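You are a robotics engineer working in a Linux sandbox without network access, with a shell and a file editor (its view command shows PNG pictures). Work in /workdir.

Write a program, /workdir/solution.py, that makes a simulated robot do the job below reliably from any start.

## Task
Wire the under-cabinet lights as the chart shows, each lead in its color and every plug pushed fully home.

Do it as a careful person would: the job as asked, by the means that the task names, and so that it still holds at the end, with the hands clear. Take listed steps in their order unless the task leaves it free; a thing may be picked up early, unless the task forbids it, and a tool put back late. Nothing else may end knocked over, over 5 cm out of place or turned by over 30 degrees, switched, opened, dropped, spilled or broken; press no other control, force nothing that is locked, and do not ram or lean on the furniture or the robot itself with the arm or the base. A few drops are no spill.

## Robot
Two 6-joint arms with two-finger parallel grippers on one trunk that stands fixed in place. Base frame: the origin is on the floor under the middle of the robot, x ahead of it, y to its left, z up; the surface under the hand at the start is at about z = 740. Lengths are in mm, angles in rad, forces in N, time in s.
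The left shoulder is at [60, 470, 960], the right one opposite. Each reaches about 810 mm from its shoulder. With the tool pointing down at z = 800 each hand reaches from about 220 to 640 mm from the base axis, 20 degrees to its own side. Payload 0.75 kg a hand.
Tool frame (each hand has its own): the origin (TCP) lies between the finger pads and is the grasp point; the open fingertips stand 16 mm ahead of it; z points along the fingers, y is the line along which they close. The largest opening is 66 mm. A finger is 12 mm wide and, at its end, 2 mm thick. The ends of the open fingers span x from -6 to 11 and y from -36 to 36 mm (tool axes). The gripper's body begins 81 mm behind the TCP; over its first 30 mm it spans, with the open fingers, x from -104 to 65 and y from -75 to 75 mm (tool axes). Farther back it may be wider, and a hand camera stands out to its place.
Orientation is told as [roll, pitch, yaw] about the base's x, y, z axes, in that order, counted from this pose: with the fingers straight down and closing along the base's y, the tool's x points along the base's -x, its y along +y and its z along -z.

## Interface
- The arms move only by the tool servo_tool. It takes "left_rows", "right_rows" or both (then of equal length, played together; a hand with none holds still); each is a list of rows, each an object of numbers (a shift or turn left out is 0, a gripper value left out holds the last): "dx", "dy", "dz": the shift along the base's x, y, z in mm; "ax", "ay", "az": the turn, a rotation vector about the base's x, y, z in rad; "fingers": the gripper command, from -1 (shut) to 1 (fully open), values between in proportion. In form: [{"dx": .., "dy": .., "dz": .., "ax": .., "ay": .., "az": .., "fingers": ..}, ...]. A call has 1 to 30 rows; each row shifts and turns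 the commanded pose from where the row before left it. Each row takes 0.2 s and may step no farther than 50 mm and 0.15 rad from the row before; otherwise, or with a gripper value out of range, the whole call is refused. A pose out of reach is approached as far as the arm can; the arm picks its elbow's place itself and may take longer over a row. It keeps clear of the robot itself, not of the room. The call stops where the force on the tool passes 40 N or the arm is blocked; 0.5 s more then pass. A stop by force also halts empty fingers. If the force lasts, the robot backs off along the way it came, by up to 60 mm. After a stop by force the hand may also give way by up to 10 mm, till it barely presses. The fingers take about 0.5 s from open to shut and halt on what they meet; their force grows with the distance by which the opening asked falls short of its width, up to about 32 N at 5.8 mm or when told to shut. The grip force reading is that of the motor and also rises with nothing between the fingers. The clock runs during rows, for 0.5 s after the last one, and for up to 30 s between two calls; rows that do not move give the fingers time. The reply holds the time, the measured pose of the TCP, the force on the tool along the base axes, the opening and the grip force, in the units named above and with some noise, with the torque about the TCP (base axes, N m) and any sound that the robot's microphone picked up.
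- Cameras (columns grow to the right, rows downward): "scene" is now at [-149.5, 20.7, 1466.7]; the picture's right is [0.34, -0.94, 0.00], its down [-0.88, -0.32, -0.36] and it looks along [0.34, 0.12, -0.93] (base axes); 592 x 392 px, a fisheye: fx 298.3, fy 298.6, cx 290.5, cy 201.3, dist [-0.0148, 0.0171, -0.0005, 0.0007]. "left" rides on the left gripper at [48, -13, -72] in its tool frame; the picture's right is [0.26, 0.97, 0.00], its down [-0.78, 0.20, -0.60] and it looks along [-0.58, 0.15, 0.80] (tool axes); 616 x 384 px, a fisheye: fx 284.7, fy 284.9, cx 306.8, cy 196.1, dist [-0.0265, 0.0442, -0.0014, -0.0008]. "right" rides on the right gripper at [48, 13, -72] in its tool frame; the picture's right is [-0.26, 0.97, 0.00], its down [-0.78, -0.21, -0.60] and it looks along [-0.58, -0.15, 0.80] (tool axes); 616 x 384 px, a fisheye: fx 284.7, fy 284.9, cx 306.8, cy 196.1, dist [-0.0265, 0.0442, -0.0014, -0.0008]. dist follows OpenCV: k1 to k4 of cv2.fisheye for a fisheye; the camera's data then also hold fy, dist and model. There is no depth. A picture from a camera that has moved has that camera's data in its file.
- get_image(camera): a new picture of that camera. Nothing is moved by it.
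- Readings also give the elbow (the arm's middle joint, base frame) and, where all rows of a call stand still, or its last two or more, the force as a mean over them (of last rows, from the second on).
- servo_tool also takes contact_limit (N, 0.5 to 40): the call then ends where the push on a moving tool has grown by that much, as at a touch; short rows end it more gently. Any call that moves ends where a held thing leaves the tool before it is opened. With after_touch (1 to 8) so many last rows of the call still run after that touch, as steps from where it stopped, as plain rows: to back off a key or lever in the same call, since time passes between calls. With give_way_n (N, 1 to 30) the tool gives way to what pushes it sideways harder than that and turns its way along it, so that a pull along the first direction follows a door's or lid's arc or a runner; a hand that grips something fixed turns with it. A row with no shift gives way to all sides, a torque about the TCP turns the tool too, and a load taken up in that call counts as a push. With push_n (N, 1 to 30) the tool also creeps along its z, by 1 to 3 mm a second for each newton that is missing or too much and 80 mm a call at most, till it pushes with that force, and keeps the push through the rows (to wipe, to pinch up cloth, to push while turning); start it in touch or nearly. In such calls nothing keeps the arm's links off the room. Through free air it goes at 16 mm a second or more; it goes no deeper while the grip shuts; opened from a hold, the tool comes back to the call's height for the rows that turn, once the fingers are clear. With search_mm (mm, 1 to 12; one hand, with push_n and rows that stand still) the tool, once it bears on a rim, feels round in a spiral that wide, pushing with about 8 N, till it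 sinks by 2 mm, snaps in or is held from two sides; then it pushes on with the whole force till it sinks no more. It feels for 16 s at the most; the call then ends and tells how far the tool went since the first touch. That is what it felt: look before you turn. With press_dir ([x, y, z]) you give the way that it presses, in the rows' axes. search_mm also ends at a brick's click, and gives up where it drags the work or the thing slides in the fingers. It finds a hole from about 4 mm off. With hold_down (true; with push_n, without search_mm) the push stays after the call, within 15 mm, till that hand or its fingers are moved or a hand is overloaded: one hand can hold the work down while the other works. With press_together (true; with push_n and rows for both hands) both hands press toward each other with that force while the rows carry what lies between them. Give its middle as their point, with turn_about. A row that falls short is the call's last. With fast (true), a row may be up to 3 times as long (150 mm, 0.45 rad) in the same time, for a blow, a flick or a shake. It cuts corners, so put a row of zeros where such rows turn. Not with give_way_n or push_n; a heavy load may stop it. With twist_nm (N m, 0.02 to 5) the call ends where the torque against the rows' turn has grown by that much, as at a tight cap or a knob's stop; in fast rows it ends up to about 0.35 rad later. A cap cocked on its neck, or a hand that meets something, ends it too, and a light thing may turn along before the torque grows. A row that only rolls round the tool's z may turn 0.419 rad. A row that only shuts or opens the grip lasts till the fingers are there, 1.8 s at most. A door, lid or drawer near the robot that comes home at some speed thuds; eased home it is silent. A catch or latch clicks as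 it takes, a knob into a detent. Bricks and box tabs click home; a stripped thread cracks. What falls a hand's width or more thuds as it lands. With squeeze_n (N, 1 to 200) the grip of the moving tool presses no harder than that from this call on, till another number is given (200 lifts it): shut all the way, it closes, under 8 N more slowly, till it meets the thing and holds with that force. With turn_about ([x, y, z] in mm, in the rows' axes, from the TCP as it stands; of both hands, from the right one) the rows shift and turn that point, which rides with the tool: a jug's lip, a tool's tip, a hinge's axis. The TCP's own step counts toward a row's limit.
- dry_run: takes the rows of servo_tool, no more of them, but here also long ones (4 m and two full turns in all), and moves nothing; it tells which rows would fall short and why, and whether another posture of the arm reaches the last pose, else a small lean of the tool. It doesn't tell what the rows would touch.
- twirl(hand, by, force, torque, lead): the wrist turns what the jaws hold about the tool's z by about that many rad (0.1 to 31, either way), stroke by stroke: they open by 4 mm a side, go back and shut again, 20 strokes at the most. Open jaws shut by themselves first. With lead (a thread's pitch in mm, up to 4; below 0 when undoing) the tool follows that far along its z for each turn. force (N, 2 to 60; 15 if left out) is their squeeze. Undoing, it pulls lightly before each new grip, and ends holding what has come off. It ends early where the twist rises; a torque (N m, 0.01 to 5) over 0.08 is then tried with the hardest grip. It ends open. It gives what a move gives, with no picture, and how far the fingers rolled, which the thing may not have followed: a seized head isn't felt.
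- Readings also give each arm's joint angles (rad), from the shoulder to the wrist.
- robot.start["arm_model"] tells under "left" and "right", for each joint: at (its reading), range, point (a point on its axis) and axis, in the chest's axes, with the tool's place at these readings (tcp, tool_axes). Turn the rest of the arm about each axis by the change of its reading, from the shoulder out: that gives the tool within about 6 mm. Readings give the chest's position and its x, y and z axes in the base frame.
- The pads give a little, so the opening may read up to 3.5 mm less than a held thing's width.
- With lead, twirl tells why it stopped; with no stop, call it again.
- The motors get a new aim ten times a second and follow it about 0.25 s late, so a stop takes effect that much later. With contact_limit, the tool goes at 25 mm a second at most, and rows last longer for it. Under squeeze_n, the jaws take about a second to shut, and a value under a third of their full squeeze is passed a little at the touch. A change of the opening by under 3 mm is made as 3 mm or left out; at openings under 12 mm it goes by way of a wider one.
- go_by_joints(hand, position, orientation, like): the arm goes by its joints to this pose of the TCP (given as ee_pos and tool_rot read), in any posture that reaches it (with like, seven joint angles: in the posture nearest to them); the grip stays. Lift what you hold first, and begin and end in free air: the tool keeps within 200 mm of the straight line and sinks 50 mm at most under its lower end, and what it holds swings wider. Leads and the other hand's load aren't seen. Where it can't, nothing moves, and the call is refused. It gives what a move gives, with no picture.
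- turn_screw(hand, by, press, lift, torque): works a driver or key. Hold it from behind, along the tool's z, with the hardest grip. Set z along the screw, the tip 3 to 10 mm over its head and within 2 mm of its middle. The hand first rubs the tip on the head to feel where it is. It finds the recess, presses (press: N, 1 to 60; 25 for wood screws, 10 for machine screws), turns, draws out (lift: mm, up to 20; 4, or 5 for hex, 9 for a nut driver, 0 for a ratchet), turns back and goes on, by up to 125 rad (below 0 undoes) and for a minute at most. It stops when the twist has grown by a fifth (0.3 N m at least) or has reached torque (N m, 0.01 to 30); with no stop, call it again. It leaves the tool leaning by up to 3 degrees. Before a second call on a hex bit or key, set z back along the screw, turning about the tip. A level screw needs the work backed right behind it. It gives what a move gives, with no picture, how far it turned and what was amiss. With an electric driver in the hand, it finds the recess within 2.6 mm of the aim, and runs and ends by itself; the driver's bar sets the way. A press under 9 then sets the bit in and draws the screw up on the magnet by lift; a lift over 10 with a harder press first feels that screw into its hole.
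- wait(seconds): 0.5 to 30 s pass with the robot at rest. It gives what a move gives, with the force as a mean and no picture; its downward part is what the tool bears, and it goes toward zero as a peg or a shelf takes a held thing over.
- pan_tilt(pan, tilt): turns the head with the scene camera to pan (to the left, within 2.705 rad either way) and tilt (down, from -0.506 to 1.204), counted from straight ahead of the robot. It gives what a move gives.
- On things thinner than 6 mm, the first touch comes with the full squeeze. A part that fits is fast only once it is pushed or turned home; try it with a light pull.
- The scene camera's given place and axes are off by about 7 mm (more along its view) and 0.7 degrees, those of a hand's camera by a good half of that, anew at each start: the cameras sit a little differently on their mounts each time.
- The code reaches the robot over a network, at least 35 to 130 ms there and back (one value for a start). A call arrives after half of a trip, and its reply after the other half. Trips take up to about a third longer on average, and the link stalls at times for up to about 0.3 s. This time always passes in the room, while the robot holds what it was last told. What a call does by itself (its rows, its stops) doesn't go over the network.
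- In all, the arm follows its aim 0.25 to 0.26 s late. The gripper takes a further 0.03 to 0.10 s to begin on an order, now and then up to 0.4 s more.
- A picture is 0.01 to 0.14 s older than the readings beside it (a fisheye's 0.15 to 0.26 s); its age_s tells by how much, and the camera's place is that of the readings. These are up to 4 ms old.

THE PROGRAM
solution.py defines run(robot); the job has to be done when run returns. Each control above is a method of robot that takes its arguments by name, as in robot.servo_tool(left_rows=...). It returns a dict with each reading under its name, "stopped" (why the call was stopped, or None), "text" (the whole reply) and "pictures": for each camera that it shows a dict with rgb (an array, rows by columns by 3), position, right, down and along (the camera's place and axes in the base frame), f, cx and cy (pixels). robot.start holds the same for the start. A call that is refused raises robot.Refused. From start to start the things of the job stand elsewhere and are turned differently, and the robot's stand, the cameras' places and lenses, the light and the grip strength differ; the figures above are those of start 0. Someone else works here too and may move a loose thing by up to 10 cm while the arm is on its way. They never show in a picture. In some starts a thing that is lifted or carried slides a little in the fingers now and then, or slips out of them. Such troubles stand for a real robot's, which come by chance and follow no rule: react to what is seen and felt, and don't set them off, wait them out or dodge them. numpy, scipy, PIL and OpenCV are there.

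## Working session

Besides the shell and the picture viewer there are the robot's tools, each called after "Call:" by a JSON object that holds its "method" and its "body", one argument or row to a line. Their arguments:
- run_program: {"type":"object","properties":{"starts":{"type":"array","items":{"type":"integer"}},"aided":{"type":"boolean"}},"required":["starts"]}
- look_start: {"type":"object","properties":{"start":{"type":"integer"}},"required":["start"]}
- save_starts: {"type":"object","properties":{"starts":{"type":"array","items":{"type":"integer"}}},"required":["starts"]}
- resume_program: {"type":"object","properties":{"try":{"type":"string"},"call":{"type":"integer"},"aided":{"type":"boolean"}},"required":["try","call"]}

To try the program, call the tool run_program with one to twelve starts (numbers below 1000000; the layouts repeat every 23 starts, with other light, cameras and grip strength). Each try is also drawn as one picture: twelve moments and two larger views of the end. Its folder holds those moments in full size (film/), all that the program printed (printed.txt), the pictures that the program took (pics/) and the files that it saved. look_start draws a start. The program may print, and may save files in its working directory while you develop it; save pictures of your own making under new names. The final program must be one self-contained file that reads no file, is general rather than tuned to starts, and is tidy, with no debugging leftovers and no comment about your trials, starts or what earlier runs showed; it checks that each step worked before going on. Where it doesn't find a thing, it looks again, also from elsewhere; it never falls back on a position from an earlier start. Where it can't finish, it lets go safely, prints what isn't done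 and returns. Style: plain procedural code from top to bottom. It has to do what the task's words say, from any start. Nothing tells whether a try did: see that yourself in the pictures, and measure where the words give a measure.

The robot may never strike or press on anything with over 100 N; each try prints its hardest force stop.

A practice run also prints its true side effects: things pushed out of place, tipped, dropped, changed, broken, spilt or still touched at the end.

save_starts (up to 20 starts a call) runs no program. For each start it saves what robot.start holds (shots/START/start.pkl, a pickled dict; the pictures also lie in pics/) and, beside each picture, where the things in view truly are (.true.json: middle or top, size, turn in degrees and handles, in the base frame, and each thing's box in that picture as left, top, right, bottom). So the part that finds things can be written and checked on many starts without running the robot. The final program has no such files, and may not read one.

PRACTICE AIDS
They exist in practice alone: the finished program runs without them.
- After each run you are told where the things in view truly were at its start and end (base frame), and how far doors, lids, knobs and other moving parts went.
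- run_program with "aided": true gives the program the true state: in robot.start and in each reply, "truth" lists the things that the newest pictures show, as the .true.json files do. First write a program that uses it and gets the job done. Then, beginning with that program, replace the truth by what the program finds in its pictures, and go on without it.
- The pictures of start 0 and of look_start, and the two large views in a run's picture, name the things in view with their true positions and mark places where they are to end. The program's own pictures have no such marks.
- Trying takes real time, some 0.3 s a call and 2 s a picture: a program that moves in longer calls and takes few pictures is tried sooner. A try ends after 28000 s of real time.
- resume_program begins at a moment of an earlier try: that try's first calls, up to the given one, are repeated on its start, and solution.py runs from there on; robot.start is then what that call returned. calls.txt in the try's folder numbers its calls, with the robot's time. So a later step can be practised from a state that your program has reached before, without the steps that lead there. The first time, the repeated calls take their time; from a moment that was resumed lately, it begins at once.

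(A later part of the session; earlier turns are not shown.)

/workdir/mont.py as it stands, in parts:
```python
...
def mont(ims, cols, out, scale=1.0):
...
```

Call:
{"method": "run_program", "body": {
  "starts": [0,1,2,3,4,5,7,8,11,15,19,22],
  "aided": true
}}

```text
start 0: the program ran to its end; ended at 43 s after 37 calls; force stops 0; side effects: none; picture: runs/008_start0/film.png
truly, at the start (base frame, mm): black lead middle [235.0, 291.0, 743.0]; black plug middle [299.0, 387.0, 747.0], turned -57.0 degrees; black plug middle [343.0, 308.0, 747.0], turned -57.0 degrees; black lead middle [288.0, 206.0, 743.0]; black plug middle [403.0, 229.0, 747.0], turned -100.0 degrees; black plug middle [373.0, 143.0, 747.0], turned -100.0 degrees; white lead middle [273.0, 70.0, 743.0]; white plug middle [380.0, 92.0, 747.0], turned -99.0 degrees; white plug middle [368.0, 16.0, 747.0], turned -99.0 degrees; white lead middle [261.0, -27.0, 743.0]; white plug middle [375.0, -40.0, 747.0], turned -118.0 degrees; white plug middle [322.0, -113.0, 747.0], turned -118.0 degrees; white lead middle [295.0, -276.0, 743.0]; white plug middle [399.0, -227.0, 747.0], turned -88.0 degrees; white plug middle [398.0, -317.0, 747.0], turned -88.0 degrees; wiring chart middle [714.0, 58.0, 873.0], turned -88.0 degrees
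truly, at the end (base frame, mm): black lead middle [235.0, 291.0, 743.0]; black plug middle [299.0, 387.0, 747.0], turned -57.0 degrees; black plug middle [343.0, 308.0, 747.0], turned -57.0 degrees; black lead middle [288.0, 206.0, 743.0]; black plug middle [403.0, 229.0, 747.0], turned -100.0 degrees; black plug middle [373.0, 143.0, 747.0], turned -100.0 degrees; white lead middle [273.0, 70.0, 743.0]; white plug middle [380.0, 92.0, 747.0], turned -99.0 degrees; white plug middle [368.0, 16.0, 747.0], turned -99.0 degrees; white lead middle [261.0, -27.0, 743.0]; white plug middle [375.0, -40.0, 747.0], turned -118.0 degrees; white plug middle [322.0, -113.0, 747.0], turned -118.0 degrees; white lead middle [295.0, -276.0, 743.0]; white plug middle [399.0, -227.0, 747.0], turned -88.0 degrees; white plug middle [398.0, -317.0, 747.0], turned -88.0 degrees

start 1: the program ran to its end; ended at 43 s after 37 calls; force stops 0; side effects: none; picture: runs/008_start1/film.png
truly, at the start (base frame, mm): black lead middle [324.0, 355.0, 743.0]; black plug middle [424.0, 413.0, 747.0], turned -82.0 degrees; black plug middle [429.0, 323.0, 747.0], turned -82.0 degrees; black lead middle [260.0, 193.0, 743.0]; black plug middle [348.0, 270.0, 747.0], turned -70.0 degrees; black plug middle [365.0, 180.0, 747.0], turned -70.0 degrees; white lead middle [314.0, 16.0, 743.0]; white plug middle [379.0, 108.0, 747.0], turned -58.0 degrees; white plug middle [423.0, 30.0, 747.0], turned -58.0 degrees; white lead middle [294.0, -96.0, 744.0]; white plug middle [387.0, -23.0, 747.0], turned -74.0 degrees; white plug middle [396.0, -115.0, 747.0], turned -70.0 degrees; white lead middle [318.0, -178.0, 744.0]; white plug middle [433.0, -173.0, 747.0],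 turned -106.0 degrees; white plug middle [396.0, -254.0, 747.0], turned -111.0 degrees
truly, at the end (base frame, mm): black lead middle [324.0, 355.0, 743.0]; black plug middle [424.0, 413.0, 747.0], turned -82.0 degrees; black plug middle [429.0, 323.0, 747.0], turned -82.0 degrees; black lead middle [260.0, 193.0, 743.0]; black plug middle [348.0, 270.0, 747.0], turned -70.0 degrees; black plug middle [365.0, 180.0, 747.0], turned -70.0 degrees; white lead middle [314.0, 16.0, 743.0]; white plug middle [379.0, 108.0, 747.0], turned -58.0 degrees; white plug middle [423.0, 30.0, 747.0], turned -58.0 degrees; white lead middle [294.0, -96.0, 744.0]; white plug middle [387.0, -23.0, 747.0], turned -74.0 degrees; white plug middle [396.0, -115.0, 747.0], turned -70.0 degrees; white lead middle [318.0, -178.0, 744.0]; white plug middle [433.0, -173.0, 747.0], turned -106.0 degrees; white plug middle [396.0, -254.0, 747.0], turned -111.0 degrees

start 2: the program ran to its end; ended at 39 s after 37 calls; force stops 0; side effects: none; picture: runs/008_start2/film.png
truly, at the start (base frame, mm): black lead middle [253.0, 366.0, 738.0]; black plug middle [366.0, 341.0, 747.0], turned -126.0 degrees; black plug middle [308.0, 272.0, 747.0], turned -126.0 degrees; black lead middle [285.0, 194.0, 743.0]; black plug middle [401.0, 181.0, 747.0], turned -118.0 degrees; black plug middle [347.0, 108.0, 747.0], turned -118.0 degrees; white lead middle [286.0, 1.0, 743.0]; white plug middle [398.0, -9.0, 747.0], turned -118.0 degrees; white plug middle [352.0, -87.0, 747.0], turned -118.0 degrees; white lead middle [305.0, -107.0, 743.0]; white plug middle [419.0, -91.0, 747.0], turned -104.0 degrees; white plug middle [387.0, -176.0, 747.0], turned -104.0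 degrees; white lead middle [316.0, -273.0, 743.0]; white plug middle [418.0, -222.0, 747.0], turned -86.0 degrees; white plug middle [419.0, -312.0, 747.0], turned -86.0 degrees
truly, at the end (base frame, mm): black lead middle [253.0, 366.0, 738.0]; black plug middle [366.0, 341.0, 747.0], turned -126.0 degrees; black plug middle [308.0, 272.0, 747.0], turned -126.0 degrees; black lead middle [285.0, 194.0, 743.0]; black plug middle [401.0, 181.0, 747.0], turned -118.0 degrees; black plug middle [347.0, 108.0, 747.0], turned -118.0 degrees; white lead middle [286.0, 1.0, 743.0]; white plug middle [398.0, -9.0, 747.0], turned -118.0 degrees; white plug middle [352.0, -87.0, 747.0], turned -118.0 degrees; white lead middle [305.0, -107.0, 743.0]; white plug middle [419.0, -91.0, 747.0], turned -104.0 degrees; white plug middle [387.0, -176.0, 747.0], turned -104.0 degrees; white lead middle [316.0, -273.0, 743.0]; white plug middle [418.0, -222.0, 747.0], turned -86.0 degrees; white plug middle [419.0, -312.0, 747.0], turned -86.0 degrees; drawer runner middle [324.0, 720.0, 688.0], turned -75.0 degrees

start 3: the program ran to its end; ended at 41 s after 37 calls; force stops 0; side effects: none; picture: runs/008_start3/film.png
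truly, at the start (base frame, mm): black lead middle [359.0, 469.0, 743.0]; black plug middle [474.0, 457.0, 747.0], turned -119.0 degrees; black plug middle [424.0, 381.0, 747.0], turned -119.0 degrees; black lead middle [393.0, 262.0, 743.0]; black plug middle [488.0, 330.0, 747.0], turned -76.0 degrees; black plug middle [496.0, 240.0, 747.0], turned -76.0 degrees; white lead middle [330.0, 15.0, 744.0]; white plug middle [421.0, 82.0, 747.0], turned -77.0 degrees; white plug middle [437.0, -7.0, 747.0], turned -77.0 degrees; white lead middle [339.0, 51.0, 743.0]; white plug middle [429.0, 123.0, 747.0], turned -73.0 degrees; white plug middle [444.0, 34.0, 747.0], turned -74.0 degrees; white lead middle [328.0, -183.0, 743.0]; white plug middle [427.0, -124.0, 747.0], turned -82.0 degrees; white plug middle [434.0, -214.0, 747.0], turned -82.0 degrees
truly, at the end (base frame, mm): black lead middle [359.0, 469.0, 743.0]; black plug middle [474.0, 457.0, 747.0], turned -119.0 degrees; black plug middle [424.0, 381.0, 747.0], turned -119.0 degrees; black lead middle [393.0, 262.0, 743.0]; black plug middle [488.0, 330.0, 747.0], turned -76.0 degrees; black plug middle [496.0, 240.0, 747.0], turned -76.0 degrees; white lead middle [330.0, 15.0, 744.0]; white plug middle [421.0, 82.0, 747.0], turned -77.0 degrees; white plug middle [437.0, -7.0, 747.0], turned -77.0 degrees; white lead middle [339.0, 51.0, 743.0]; white plug middle [429.0, 123.0, 747.0], turned -73.0 degrees; white plug middle [444.0, 34.0, 747.0], turned -74.0 degrees; white lead middle [328.0, -183.0, 743.0]; white plug middle [427.0, -124.0, 747.0], turned -82.0 degrees; white plug middle [434.0, -214.0, 747.0], turned -82.0 degrees

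start 4: the program ran to its end; ended at 40 s after 37 calls; force stops 0; side effects: none; picture: runs/008_start4/film.png
truly, at the start (base frame, mm): black lead middle [256.0, 245.0, 741.0]; black plug middle [356.0, 302.0, 747.0], turned -83.0 degrees; black plug middle [360.0, 212.0, 747.0], turned -83.0 degrees; black lead middle [267.0, 72.0, 742.0]; black plug middle [379.0, 105.0, 747.0], turned -95.0 degrees; black plug middle [357.0, 16.0, 747.0], turned -95.0 degrees; white lead middle [385.0, 102.0, 743.0]; white plug middle [481.0, 161.0, 747.0], turned -82.0 degrees; white plug middle [490.0, 72.0, 747.0], turned -82.0 degrees; white lead middle [373.0, -79.0, 743.0]; white plug middle [429.0, 21.0, 747.0], turned -51.0 degrees; white plug middle [477.0, -55.0, 747.0], turned -51.0 degrees; white lead middle [385.0, -208.0, 743.0]; white plug middle [491.0, -165.0, 747.0], turned -91.0 degrees; white plug middle [484.0, -255.0, 747.0], turned -91.0 degrees
truly, at the end (base frame, mm): black lead middle [256.0, 245.0, 741.0]; black plug middle [356.0, 302.0, 747.0], turned -83.0 degrees; black plug middle [360.0, 212.0, 747.0], turned -83.0 degrees; black lead middle [267.0, 72.0, 742.0]; black plug middle [379.0, 105.0, 747.0], turned -95.0 degrees; black plug middle [357.0, 16.0, 747.0], turned -95.0 degrees; white lead middle [385.0, 102.0, 743.0]; white lead middle [373.0, -79.0, 743.0]; white plug middle [429.0, 21.0, 747.0], turned -51.0 degrees; white plug middle [477.0, -55.0, 747.0], turned -51.0 degrees; white lead middle [385.0, -208.0, 743.0]; white plug middle [491.0, -165.0, 747.0], turned -91.0 degrees; white plug middle [484.0, -255.0, 747.0], turned -91.0 degrees

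start 5: the program ran to its end; ended at 40 s after 37 calls; force stops 0; side effects: none; picture: runs/008_start5/film.png
truly, at the start (base frame, mm): black lead middle [253.0, 390.0, 743.0]; black plug middle [345.0, 460.0, 747.0], turned -75.0 degrees; black plug middle [361.0, 371.0, 747.0], turned -75.0 degrees; black lead middle [267.0, 290.0, 743.0]; black plug middle [384.0, 293.0, 747.0], turned -110.0 degrees; black plug middle [340.0, 213.0, 747.0], turned -110.0 degrees; white lead middle [328.0, 193.0, 743.0]; white plug middle [439.0, 179.0, 747.0], turned -120.0 degrees; white plug middle [391.0, 104.0, 747.0], turned -120.0 degrees; white lead middle [285.0, -33.0, 743.0]; white plug middle [367.0, 48.0, 747.0], turned -68.0 degrees; white plug middle [392.0, -39.0, 747.0], turned -68.0 degrees; white lead middle [258.0, -155.0, 743.0]; white plug middle [356.0, -96.0, 747.0], turned -82.0 degrees; white plug middle [363.0, -185.0, 747.0], turned -82.0 degrees; wiring chart middle [747.0, 63.0, 873.0], turned -90.0 degrees
truly, at the end (base frame, mm): black lead middle [253.0, 390.0, 743.0]; black plug middle [345.0, 460.0, 747.0], turned -75.0 degrees; black plug middle [361.0, 371.0, 747.0], turned -75.0 degrees; black lead middle [267.0, 290.0, 743.0]; black plug middle [384.0, 293.0, 747.0], turned -110.0 degrees; black plug middle [340.0, 213.0, 747.0], turned -110.0 degrees; white lead middle [328.0, 193.0, 743.0]; white plug middle [439.0, 179.0, 747.0], turned -120.0 degrees; white plug middle [391.0, 104.0, 747.0], turned -120.0 degrees; white lead middle [285.0, -33.0, 743.0]; white plug middle [367.0, 48.0, 747.0], turned -68.0 degrees; white plug middle [392.0, -39.0, 747.0], turned -68.0 degrees; white lead middle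 [258.0, -155.0, 743.0]; white plug middle [356.0, -96.0, 747.0], turned -82.0 degrees; white plug middle [363.0, -185.0, 747.0], turned -82.0 degrees

start 7: the program ran to its end; ended at 41 s after 37 calls; force stops 0; side effects: none; picture: runs/008_start7/film.png
truly, at the start (base frame, mm): black lead middle [247.0, 239.0, 743.0]; black plug middle [337.0, 311.0, 747.0], turned -74.0 degrees; black plug middle [355.0, 222.0, 747.0], turned -74.0 degrees; black lead middle [312.0, 36.0, 743.0]; black plug middle [415.0, 92.0, 747.0], turned -83.0 degrees; black plug middle [412.0, 1.0, 747.0], turned -83.0 degrees; white lead middle [284.0, -63.0, 743.0]; white plug middle [396.0, -74.0, 747.0], turned -119.0 degrees; white plug middle [350.0, -151.0, 747.0], turned -119.0 degrees; white lead middle [322.0, -167.0, 743.0]; white plug middle [433.0, -138.0, 747.0], turned -98.0 degrees; white plug middle [411.0, -226.0, 747.0], turned -98.0 degrees; white lead middle [330.0, -345.0, 743.0]; white plug middle [421.0, -275.0, 747.0], turned -75.0 degrees; white plug middle [439.0, -363.0, 747.0], turned -75.0 degrees; wiring chart middle [726.0, 26.0, 873.0], turned -79.0 degrees
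truly, at the end (base frame, mm): black lead middle [247.0, 239.0, 743.0]; black plug middle [337.0, 311.0, 747.0], turned -74.0 degrees; black plug middle [355.0, 222.0, 747.0], turned -74.0 degrees; black lead middle [312.0, 36.0, 743.0]; black plug middle [415.0, 92.0, 747.0], turned -83.0 degrees; black plug middle [412.0, 1.0, 747.0], turned -83.0 degrees; white lead middle [284.0, -63.0, 743.0]; white plug middle [396.0, -74.0, 747.0], turned -119.0 degrees; white plug middle [350.0, -151.0, 747.0], turned -119.0 degrees; white lead middle [322.0, -167.0, 743.0]; white plug middle [433.0, -138.0, 747.0], turned -98.0 degrees; white plug middle [411.0, -226.0, 747.0], turned -98.0 degrees; white lead middle [330.0, -345.0, 743.0]; white plug middle [421.0, -275.0, 747.0], turned -75.0 degrees; white plug middle [439.0, -363.0, 747.0], turned -75.0 degrees; drawer runner middle [324.0, 720.0, 688.0], turned -75.0 degrees

start 8: the program ran to its end; ended at 41 s after 37 calls; force stops 0; side effects: none; picture: runs/008_start8/film.png
truly, at the start (base frame, mm): black lead middle [282.0, 293.0, 743.0]; black plug middle [386.0, 344.0, 747.0], turned -87.0 degrees; black plug middle [384.0, 254.0, 747.0], turned -87.0 degrees; black lead middle [363.0, 191.0, 743.0]; black plug middle [468.0, 243.0, 747.0], turned -85.0 degrees; black plug middle [462.0, 152.0, 747.0], turned -85.0 degrees; white lead middle [320.0, -65.0, 744.0]; white plug middle [427.0, -26.0, 747.0], turned -93.0 degrees; white plug middle [415.0, -116.0, 747.0], turned -92.0 degrees; white lead middle [344.0, -35.0, 743.0]; white plug middle [444.0, 22.0, 747.0], turned -84.0 degrees; white plug middle [445.0, -69.0, 747.0], turned -82.0 degrees; white lead middle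 [342.0, -271.0, 743.0]; white plug middle [435.0, -203.0, 747.0], turned -77.0 degrees; white plug middle [450.0, -292.0, 747.0], turned -77.0 degrees
truly, at the end (base frame, mm): black lead middle [282.0, 293.0, 743.0]; black plug middle [386.0, 344.0, 747.0], turned -87.0 degrees; black plug middle [384.0, 254.0, 747.0], turned -87.0 degrees; black lead middle [363.0, 191.0, 743.0]; black plug middle [468.0, 243.0, 747.0], turned -85.0 degrees; white lead middle [320.0, -65.0, 744.0]; white plug middle [427.0, -26.0, 747.0], turned -93.0 degrees; white plug middle [415.0, -116.0, 747.0], turned -92.0 degrees; white lead middle [344.0, -35.0, 743.0]; white plug middle [445.0, -69.0, 747.0], turned -82.0 degrees; white lead middle [342.0, -271.0, 743.0]; white plug middle [435.0, -203.0, 747.0], turned -77.0 degrees; white plug middle [450.0, -292.0, 747.0], turned -77.0 degrees

start 11: the program ran to its end; ended at 42 s after 37 calls; force stops 0; side effects: none; picture: runs/008_start11/film.png
truly, at the start (base frame, mm): black lead middle [330.0, 435.0, 743.0]; black plug middle [445.0, 448.0, 747.0], turned -106.0 degrees; black plug middle [413.0, 364.0, 747.0], turned -106.0 degrees; black lead middle [292.0, 290.0, 743.0]; black plug middle [408.0, 307.0, 747.0], turned -103.0 degrees; black plug middle [374.0, 222.0, 747.0], turned -103.0 degrees; white lead middle [372.0, 173.0, 743.0]; white plug middle [489.0, 167.0, 747.0], turned -122.0 degrees; white plug middle [438.0, 93.0, 747.0], turned -122.0 degrees; white lead middle [358.0, 33.0, 743.0]; white plug middle [472.0, 49.0, 747.0], turned -103.0 degrees; white plug middle [440.0, -36.0, 747.0], turned -105.0 degrees; white lead middle [279.0, -33.0, 743.0]; white plug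 middle [386.0, 6.0, 747.0], turned -93.0 degrees; white plug middle [377.0, -84.0, 747.0], turned -94.0 degrees; wiring chart middle [762.0, 66.0, 873.0], turned -96.0 degrees
truly, at the end (base frame, mm): black lead middle [330.0, 435.0, 743.0]; black plug middle [445.0, 448.0, 747.0], turned -106.0 degrees; black plug middle [413.0, 364.0, 747.0], turned -106.0 degrees; black lead middle [292.0, 290.0, 743.0]; black plug middle [408.0, 307.0, 747.0], turned -103.0 degrees; black plug middle [374.0, 222.0, 747.0], turned -103.0 degrees; white lead middle [372.0, 173.0, 743.0]; white plug middle [489.0, 167.0, 747.0], turned -122.0 degrees; white plug middle [438.0, 93.0, 747.0], turned -122.0 degrees; white lead middle [358.0, 33.0, 743.0]; white plug middle [440.0, -36.0, 747.0], turned -105.0 degrees; white lead middle [279.0, -33.0, 743.0]; white plug middle [386.0, 6.0, 747.0], turned -93.0 degrees; white plug middle [377.0, -84.0, 747.0], turned -94.0 degrees

start 15: the program ran to its end; ended at 42 s after 37 calls; force stops 0; side effects: none; picture: runs/008_start15/film.png
truly, at the start (base frame, mm): black lead middle [262.0, 401.0, 742.0]; black plug middle [354.0, 469.0, 747.0], turned -76.0 degrees; black plug middle [369.0, 380.0, 747.0], turned -76.0 degrees; black lead middle [372.0, 331.0, 743.0]; black plug middle [478.0, 387.0, 747.0], turned -87.0 degrees; black plug middle [468.0, 296.0, 747.0], turned -87.0 degrees; white lead middle [341.0, 104.0, 744.0]; white plug middle [444.0, 160.0, 747.0], turned -81.0 degrees; white plug middle [441.0, 71.0, 747.0], turned -83.0 degrees; white lead middle [334.0, 105.0, 746.0]; white plug middle [449.0, 120.0, 747.0], turned -104.0 degrees; white plug middle [415.0, 35.0,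 747.0], turned -104.0 degrees; white lead middle [266.0, -140.0, 742.0]; white plug middle [370.0, -92.0, 747.0], turned -88.0 degrees; white plug middle [368.0, -182.0, 747.0], turned -88.0 degrees
truly, at the end (base frame, mm): black lead middle [262.0, 401.0, 742.0]; black plug middle [354.0, 469.0, 747.0], turned -76.0 degrees; black plug middle [369.0, 380.0, 747.0], turned -76.0 degrees; black lead middle [372.0, 331.0, 743.0]; black plug middle [478.0, 387.0, 747.0], turned -87.0 degrees; white lead middle [341.0, 104.0, 744.0]; white lead middle [334.0, 105.0, 746.0]; white plug middle [415.0, 35.0, 747.0], turned -104.0 degrees; white lead middle [266.0, -140.0, 742.0]; white plug middle [370.0, -92.0, 747.0], turned -88.0 degrees; white plug middle [368.0, -182.0, 747.0], turned -88.0 degrees

start 19: the program ran to its end; ended at 41 s after 37 calls; force stops 0; side effects: none; picture: runs/008_start19/film.png
truly, at the start (base frame, mm): black lead middle [237.0, 188.0, 737.0]; black plug middle [340.0, 240.0, 747.0], turned -86.0 degrees; black plug middle [339.0, 150.0, 747.0], turned -86.0 degrees; black lead middle [355.0, 177.0, 743.0]; black plug middle [474.0, 182.0, 747.0], turned -112.0 degrees; black plug middle [427.0, 104.0, 747.0], turned -112.0 degrees; white lead middle [307.0, -26.0, 743.0]; white plug middle [418.0, -6.0, 747.0], turned -103.0 degrees; white plug middle [394.0, -93.0, 747.0], turned -103.0 degrees; white lead middle [383.0, -53.0, 743.0]; white plug middle [496.0, -33.0, 747.0], turned -103.0 degrees; white plug middle [467.0, -119.0, 747.0], turned -103.0 degrees; white lead middle [269.0, -211.0, 742.0]; white plug middle [363.0, -145.0, 747.0], turned -78.0 degrees; white plug middle [377.0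, -234.0, 747.0], turned -78.0 degrees; wiring chart middle [738.0, -141.0, 873.0], turned -92.0 degrees
truly, at the end (base frame, mm): black lead middle [237.0, 188.0, 737.0]; black plug middle [340.0, 240.0, 747.0], turned -86.0 degrees; black plug middle [339.0, 150.0, 747.0], turned -86.0 degrees; black lead middle [355.0, 177.0, 743.0]; black plug middle [474.0, 182.0, 747.0], turned -112.0 degrees; black plug middle [427.0, 104.0, 747.0], turned -112.0 degrees; white lead middle [307.0, -26.0, 743.0]; white plug middle [418.0, -6.0, 747.0], turned -103.0 degrees; white plug middle [394.0, -93.0, 747.0], turned -103.0 degrees; white lead middle [383.0, -53.0, 743.0]; white plug middle [496.0, -33.0, 747.0], turned -103.0 degrees; white plug middle [467.0, -119.0, 747.0], turned -103.0 degrees; white lead middle [269.0, -211.0, 742.0]; white plug middle [363.0, -145.0, 747.0], turned -78.0 degrees; white plug middle [377.0, -234.0, 747.0], turned -78.0 degrees; drawer runner middle [345.0, 707.0, 662.0], turned -75.0 degrees

start 22: the program ran to its end; ended at 41 s after 37 calls; force stops 0; side effects: none; picture: runs/008_start22/film.png
truly, at the start (base frame, mm): black lead middle [369.0, 255.0, 743.0]; black plug middle [482.0, 276.0, 747.0], turned -101.0 degrees; black plug middle [458.0, 189.0, 747.0], turned -101.0 degrees; black lead middle [273.0, 145.0, 742.0]; black plug middle [379.0, 195.0, 747.0], turned -86.0 degrees; black plug middle [370.0, 105.0, 747.0], turned -86.0 degrees; white lead middle [307.0, -46.0, 743.0]; white plug middle [409.0, 1.0, 747.0], turned -88.0 degrees; white plug middle [407.0, -90.0, 747.0], turned -89.0 degrees; white lead middle [387.0, -35.0, 743.0]; white plug middle [492.0, 12.0,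 747.0], turned -88.0 degrees; white plug middle [485.0, -78.0, 747.0], turned -89.0 degrees; white lead middle [278.0, -228.0, 743.0]; white plug middle [383.0, -182.0, 747.0], turned -89.0 degrees; white plug middle [379.0, -272.0, 747.0], turned -89.0 degrees; wiring chart middle [772.0, -37.0, 873.0], turned -93.0 degrees
truly, at the end (base frame, mm): black lead middle [369.0, 255.0, 743.0]; black plug middle [482.0, 276.0, 747.0], turned -101.0 degrees; black plug middle [458.0, 189.0, 747.0], turned -101.0 degrees; black lead middle [273.0, 145.0, 742.0]; black plug middle [379.0, 195.0, 747.0], turned -86.0 degrees; black plug middle [370.0, 105.0, 747.0], turned -86.0 degrees; white lead middle [307.0, -46.0, 743.0]; white plug middle [409.0, 1.0, 747.0], turned -88.0 degrees; white plug middle [407.0, -90.0, 747.0], turned -89.0 degrees; white lead middle [387.0, -35.0, 743.0]; white plug middle [485.0, -78.0, 747.0], turned -89.0 degrees; white lead middle [278.0, -228.0, 743.0]; white plug middle [383.0, -182.0, 747.0], turned -89.0 degrees; white plug middle [379.0, -272.0, 747.0], turned -89.0 degrees
```

```bash
cd /workdir; cat > load.py <<'E'
import pickle,glob,cv2,numpy as np
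def load(d):
    S,L=pickle.load(open(d+'/log.pkl','rb'));out=[];last=S
    for n,k,r in L:
        if 'left_width' in r:last=r
        if n=='get_image':
            p=r['pictures'][k['camera']];p['hand']=k['camera'];p['reading']=last;p['truth']=r.get('truth');out.append(p)
    return S,out
def show(p,rot=True):
    im=p['rgb'][:,:,::-1].copy()
    return cv2.rotate(im,cv2.ROTATE_180) if rot and p['hand']!='scene' else im
E
python3 - <<'E'
from load import *;from mont import mont
S,P=load('runs/008_start15')
mont([show(p) for p in P],3,'v/a.png',.85)
ims=[]
for d in sorted(glob.glob('runs/008_*')):
    S,P=load(d);ims.append(show(P[9])[40:270,170:450])
mont(ims,6,'v/b.png')
E
```

```text
(no output)
```

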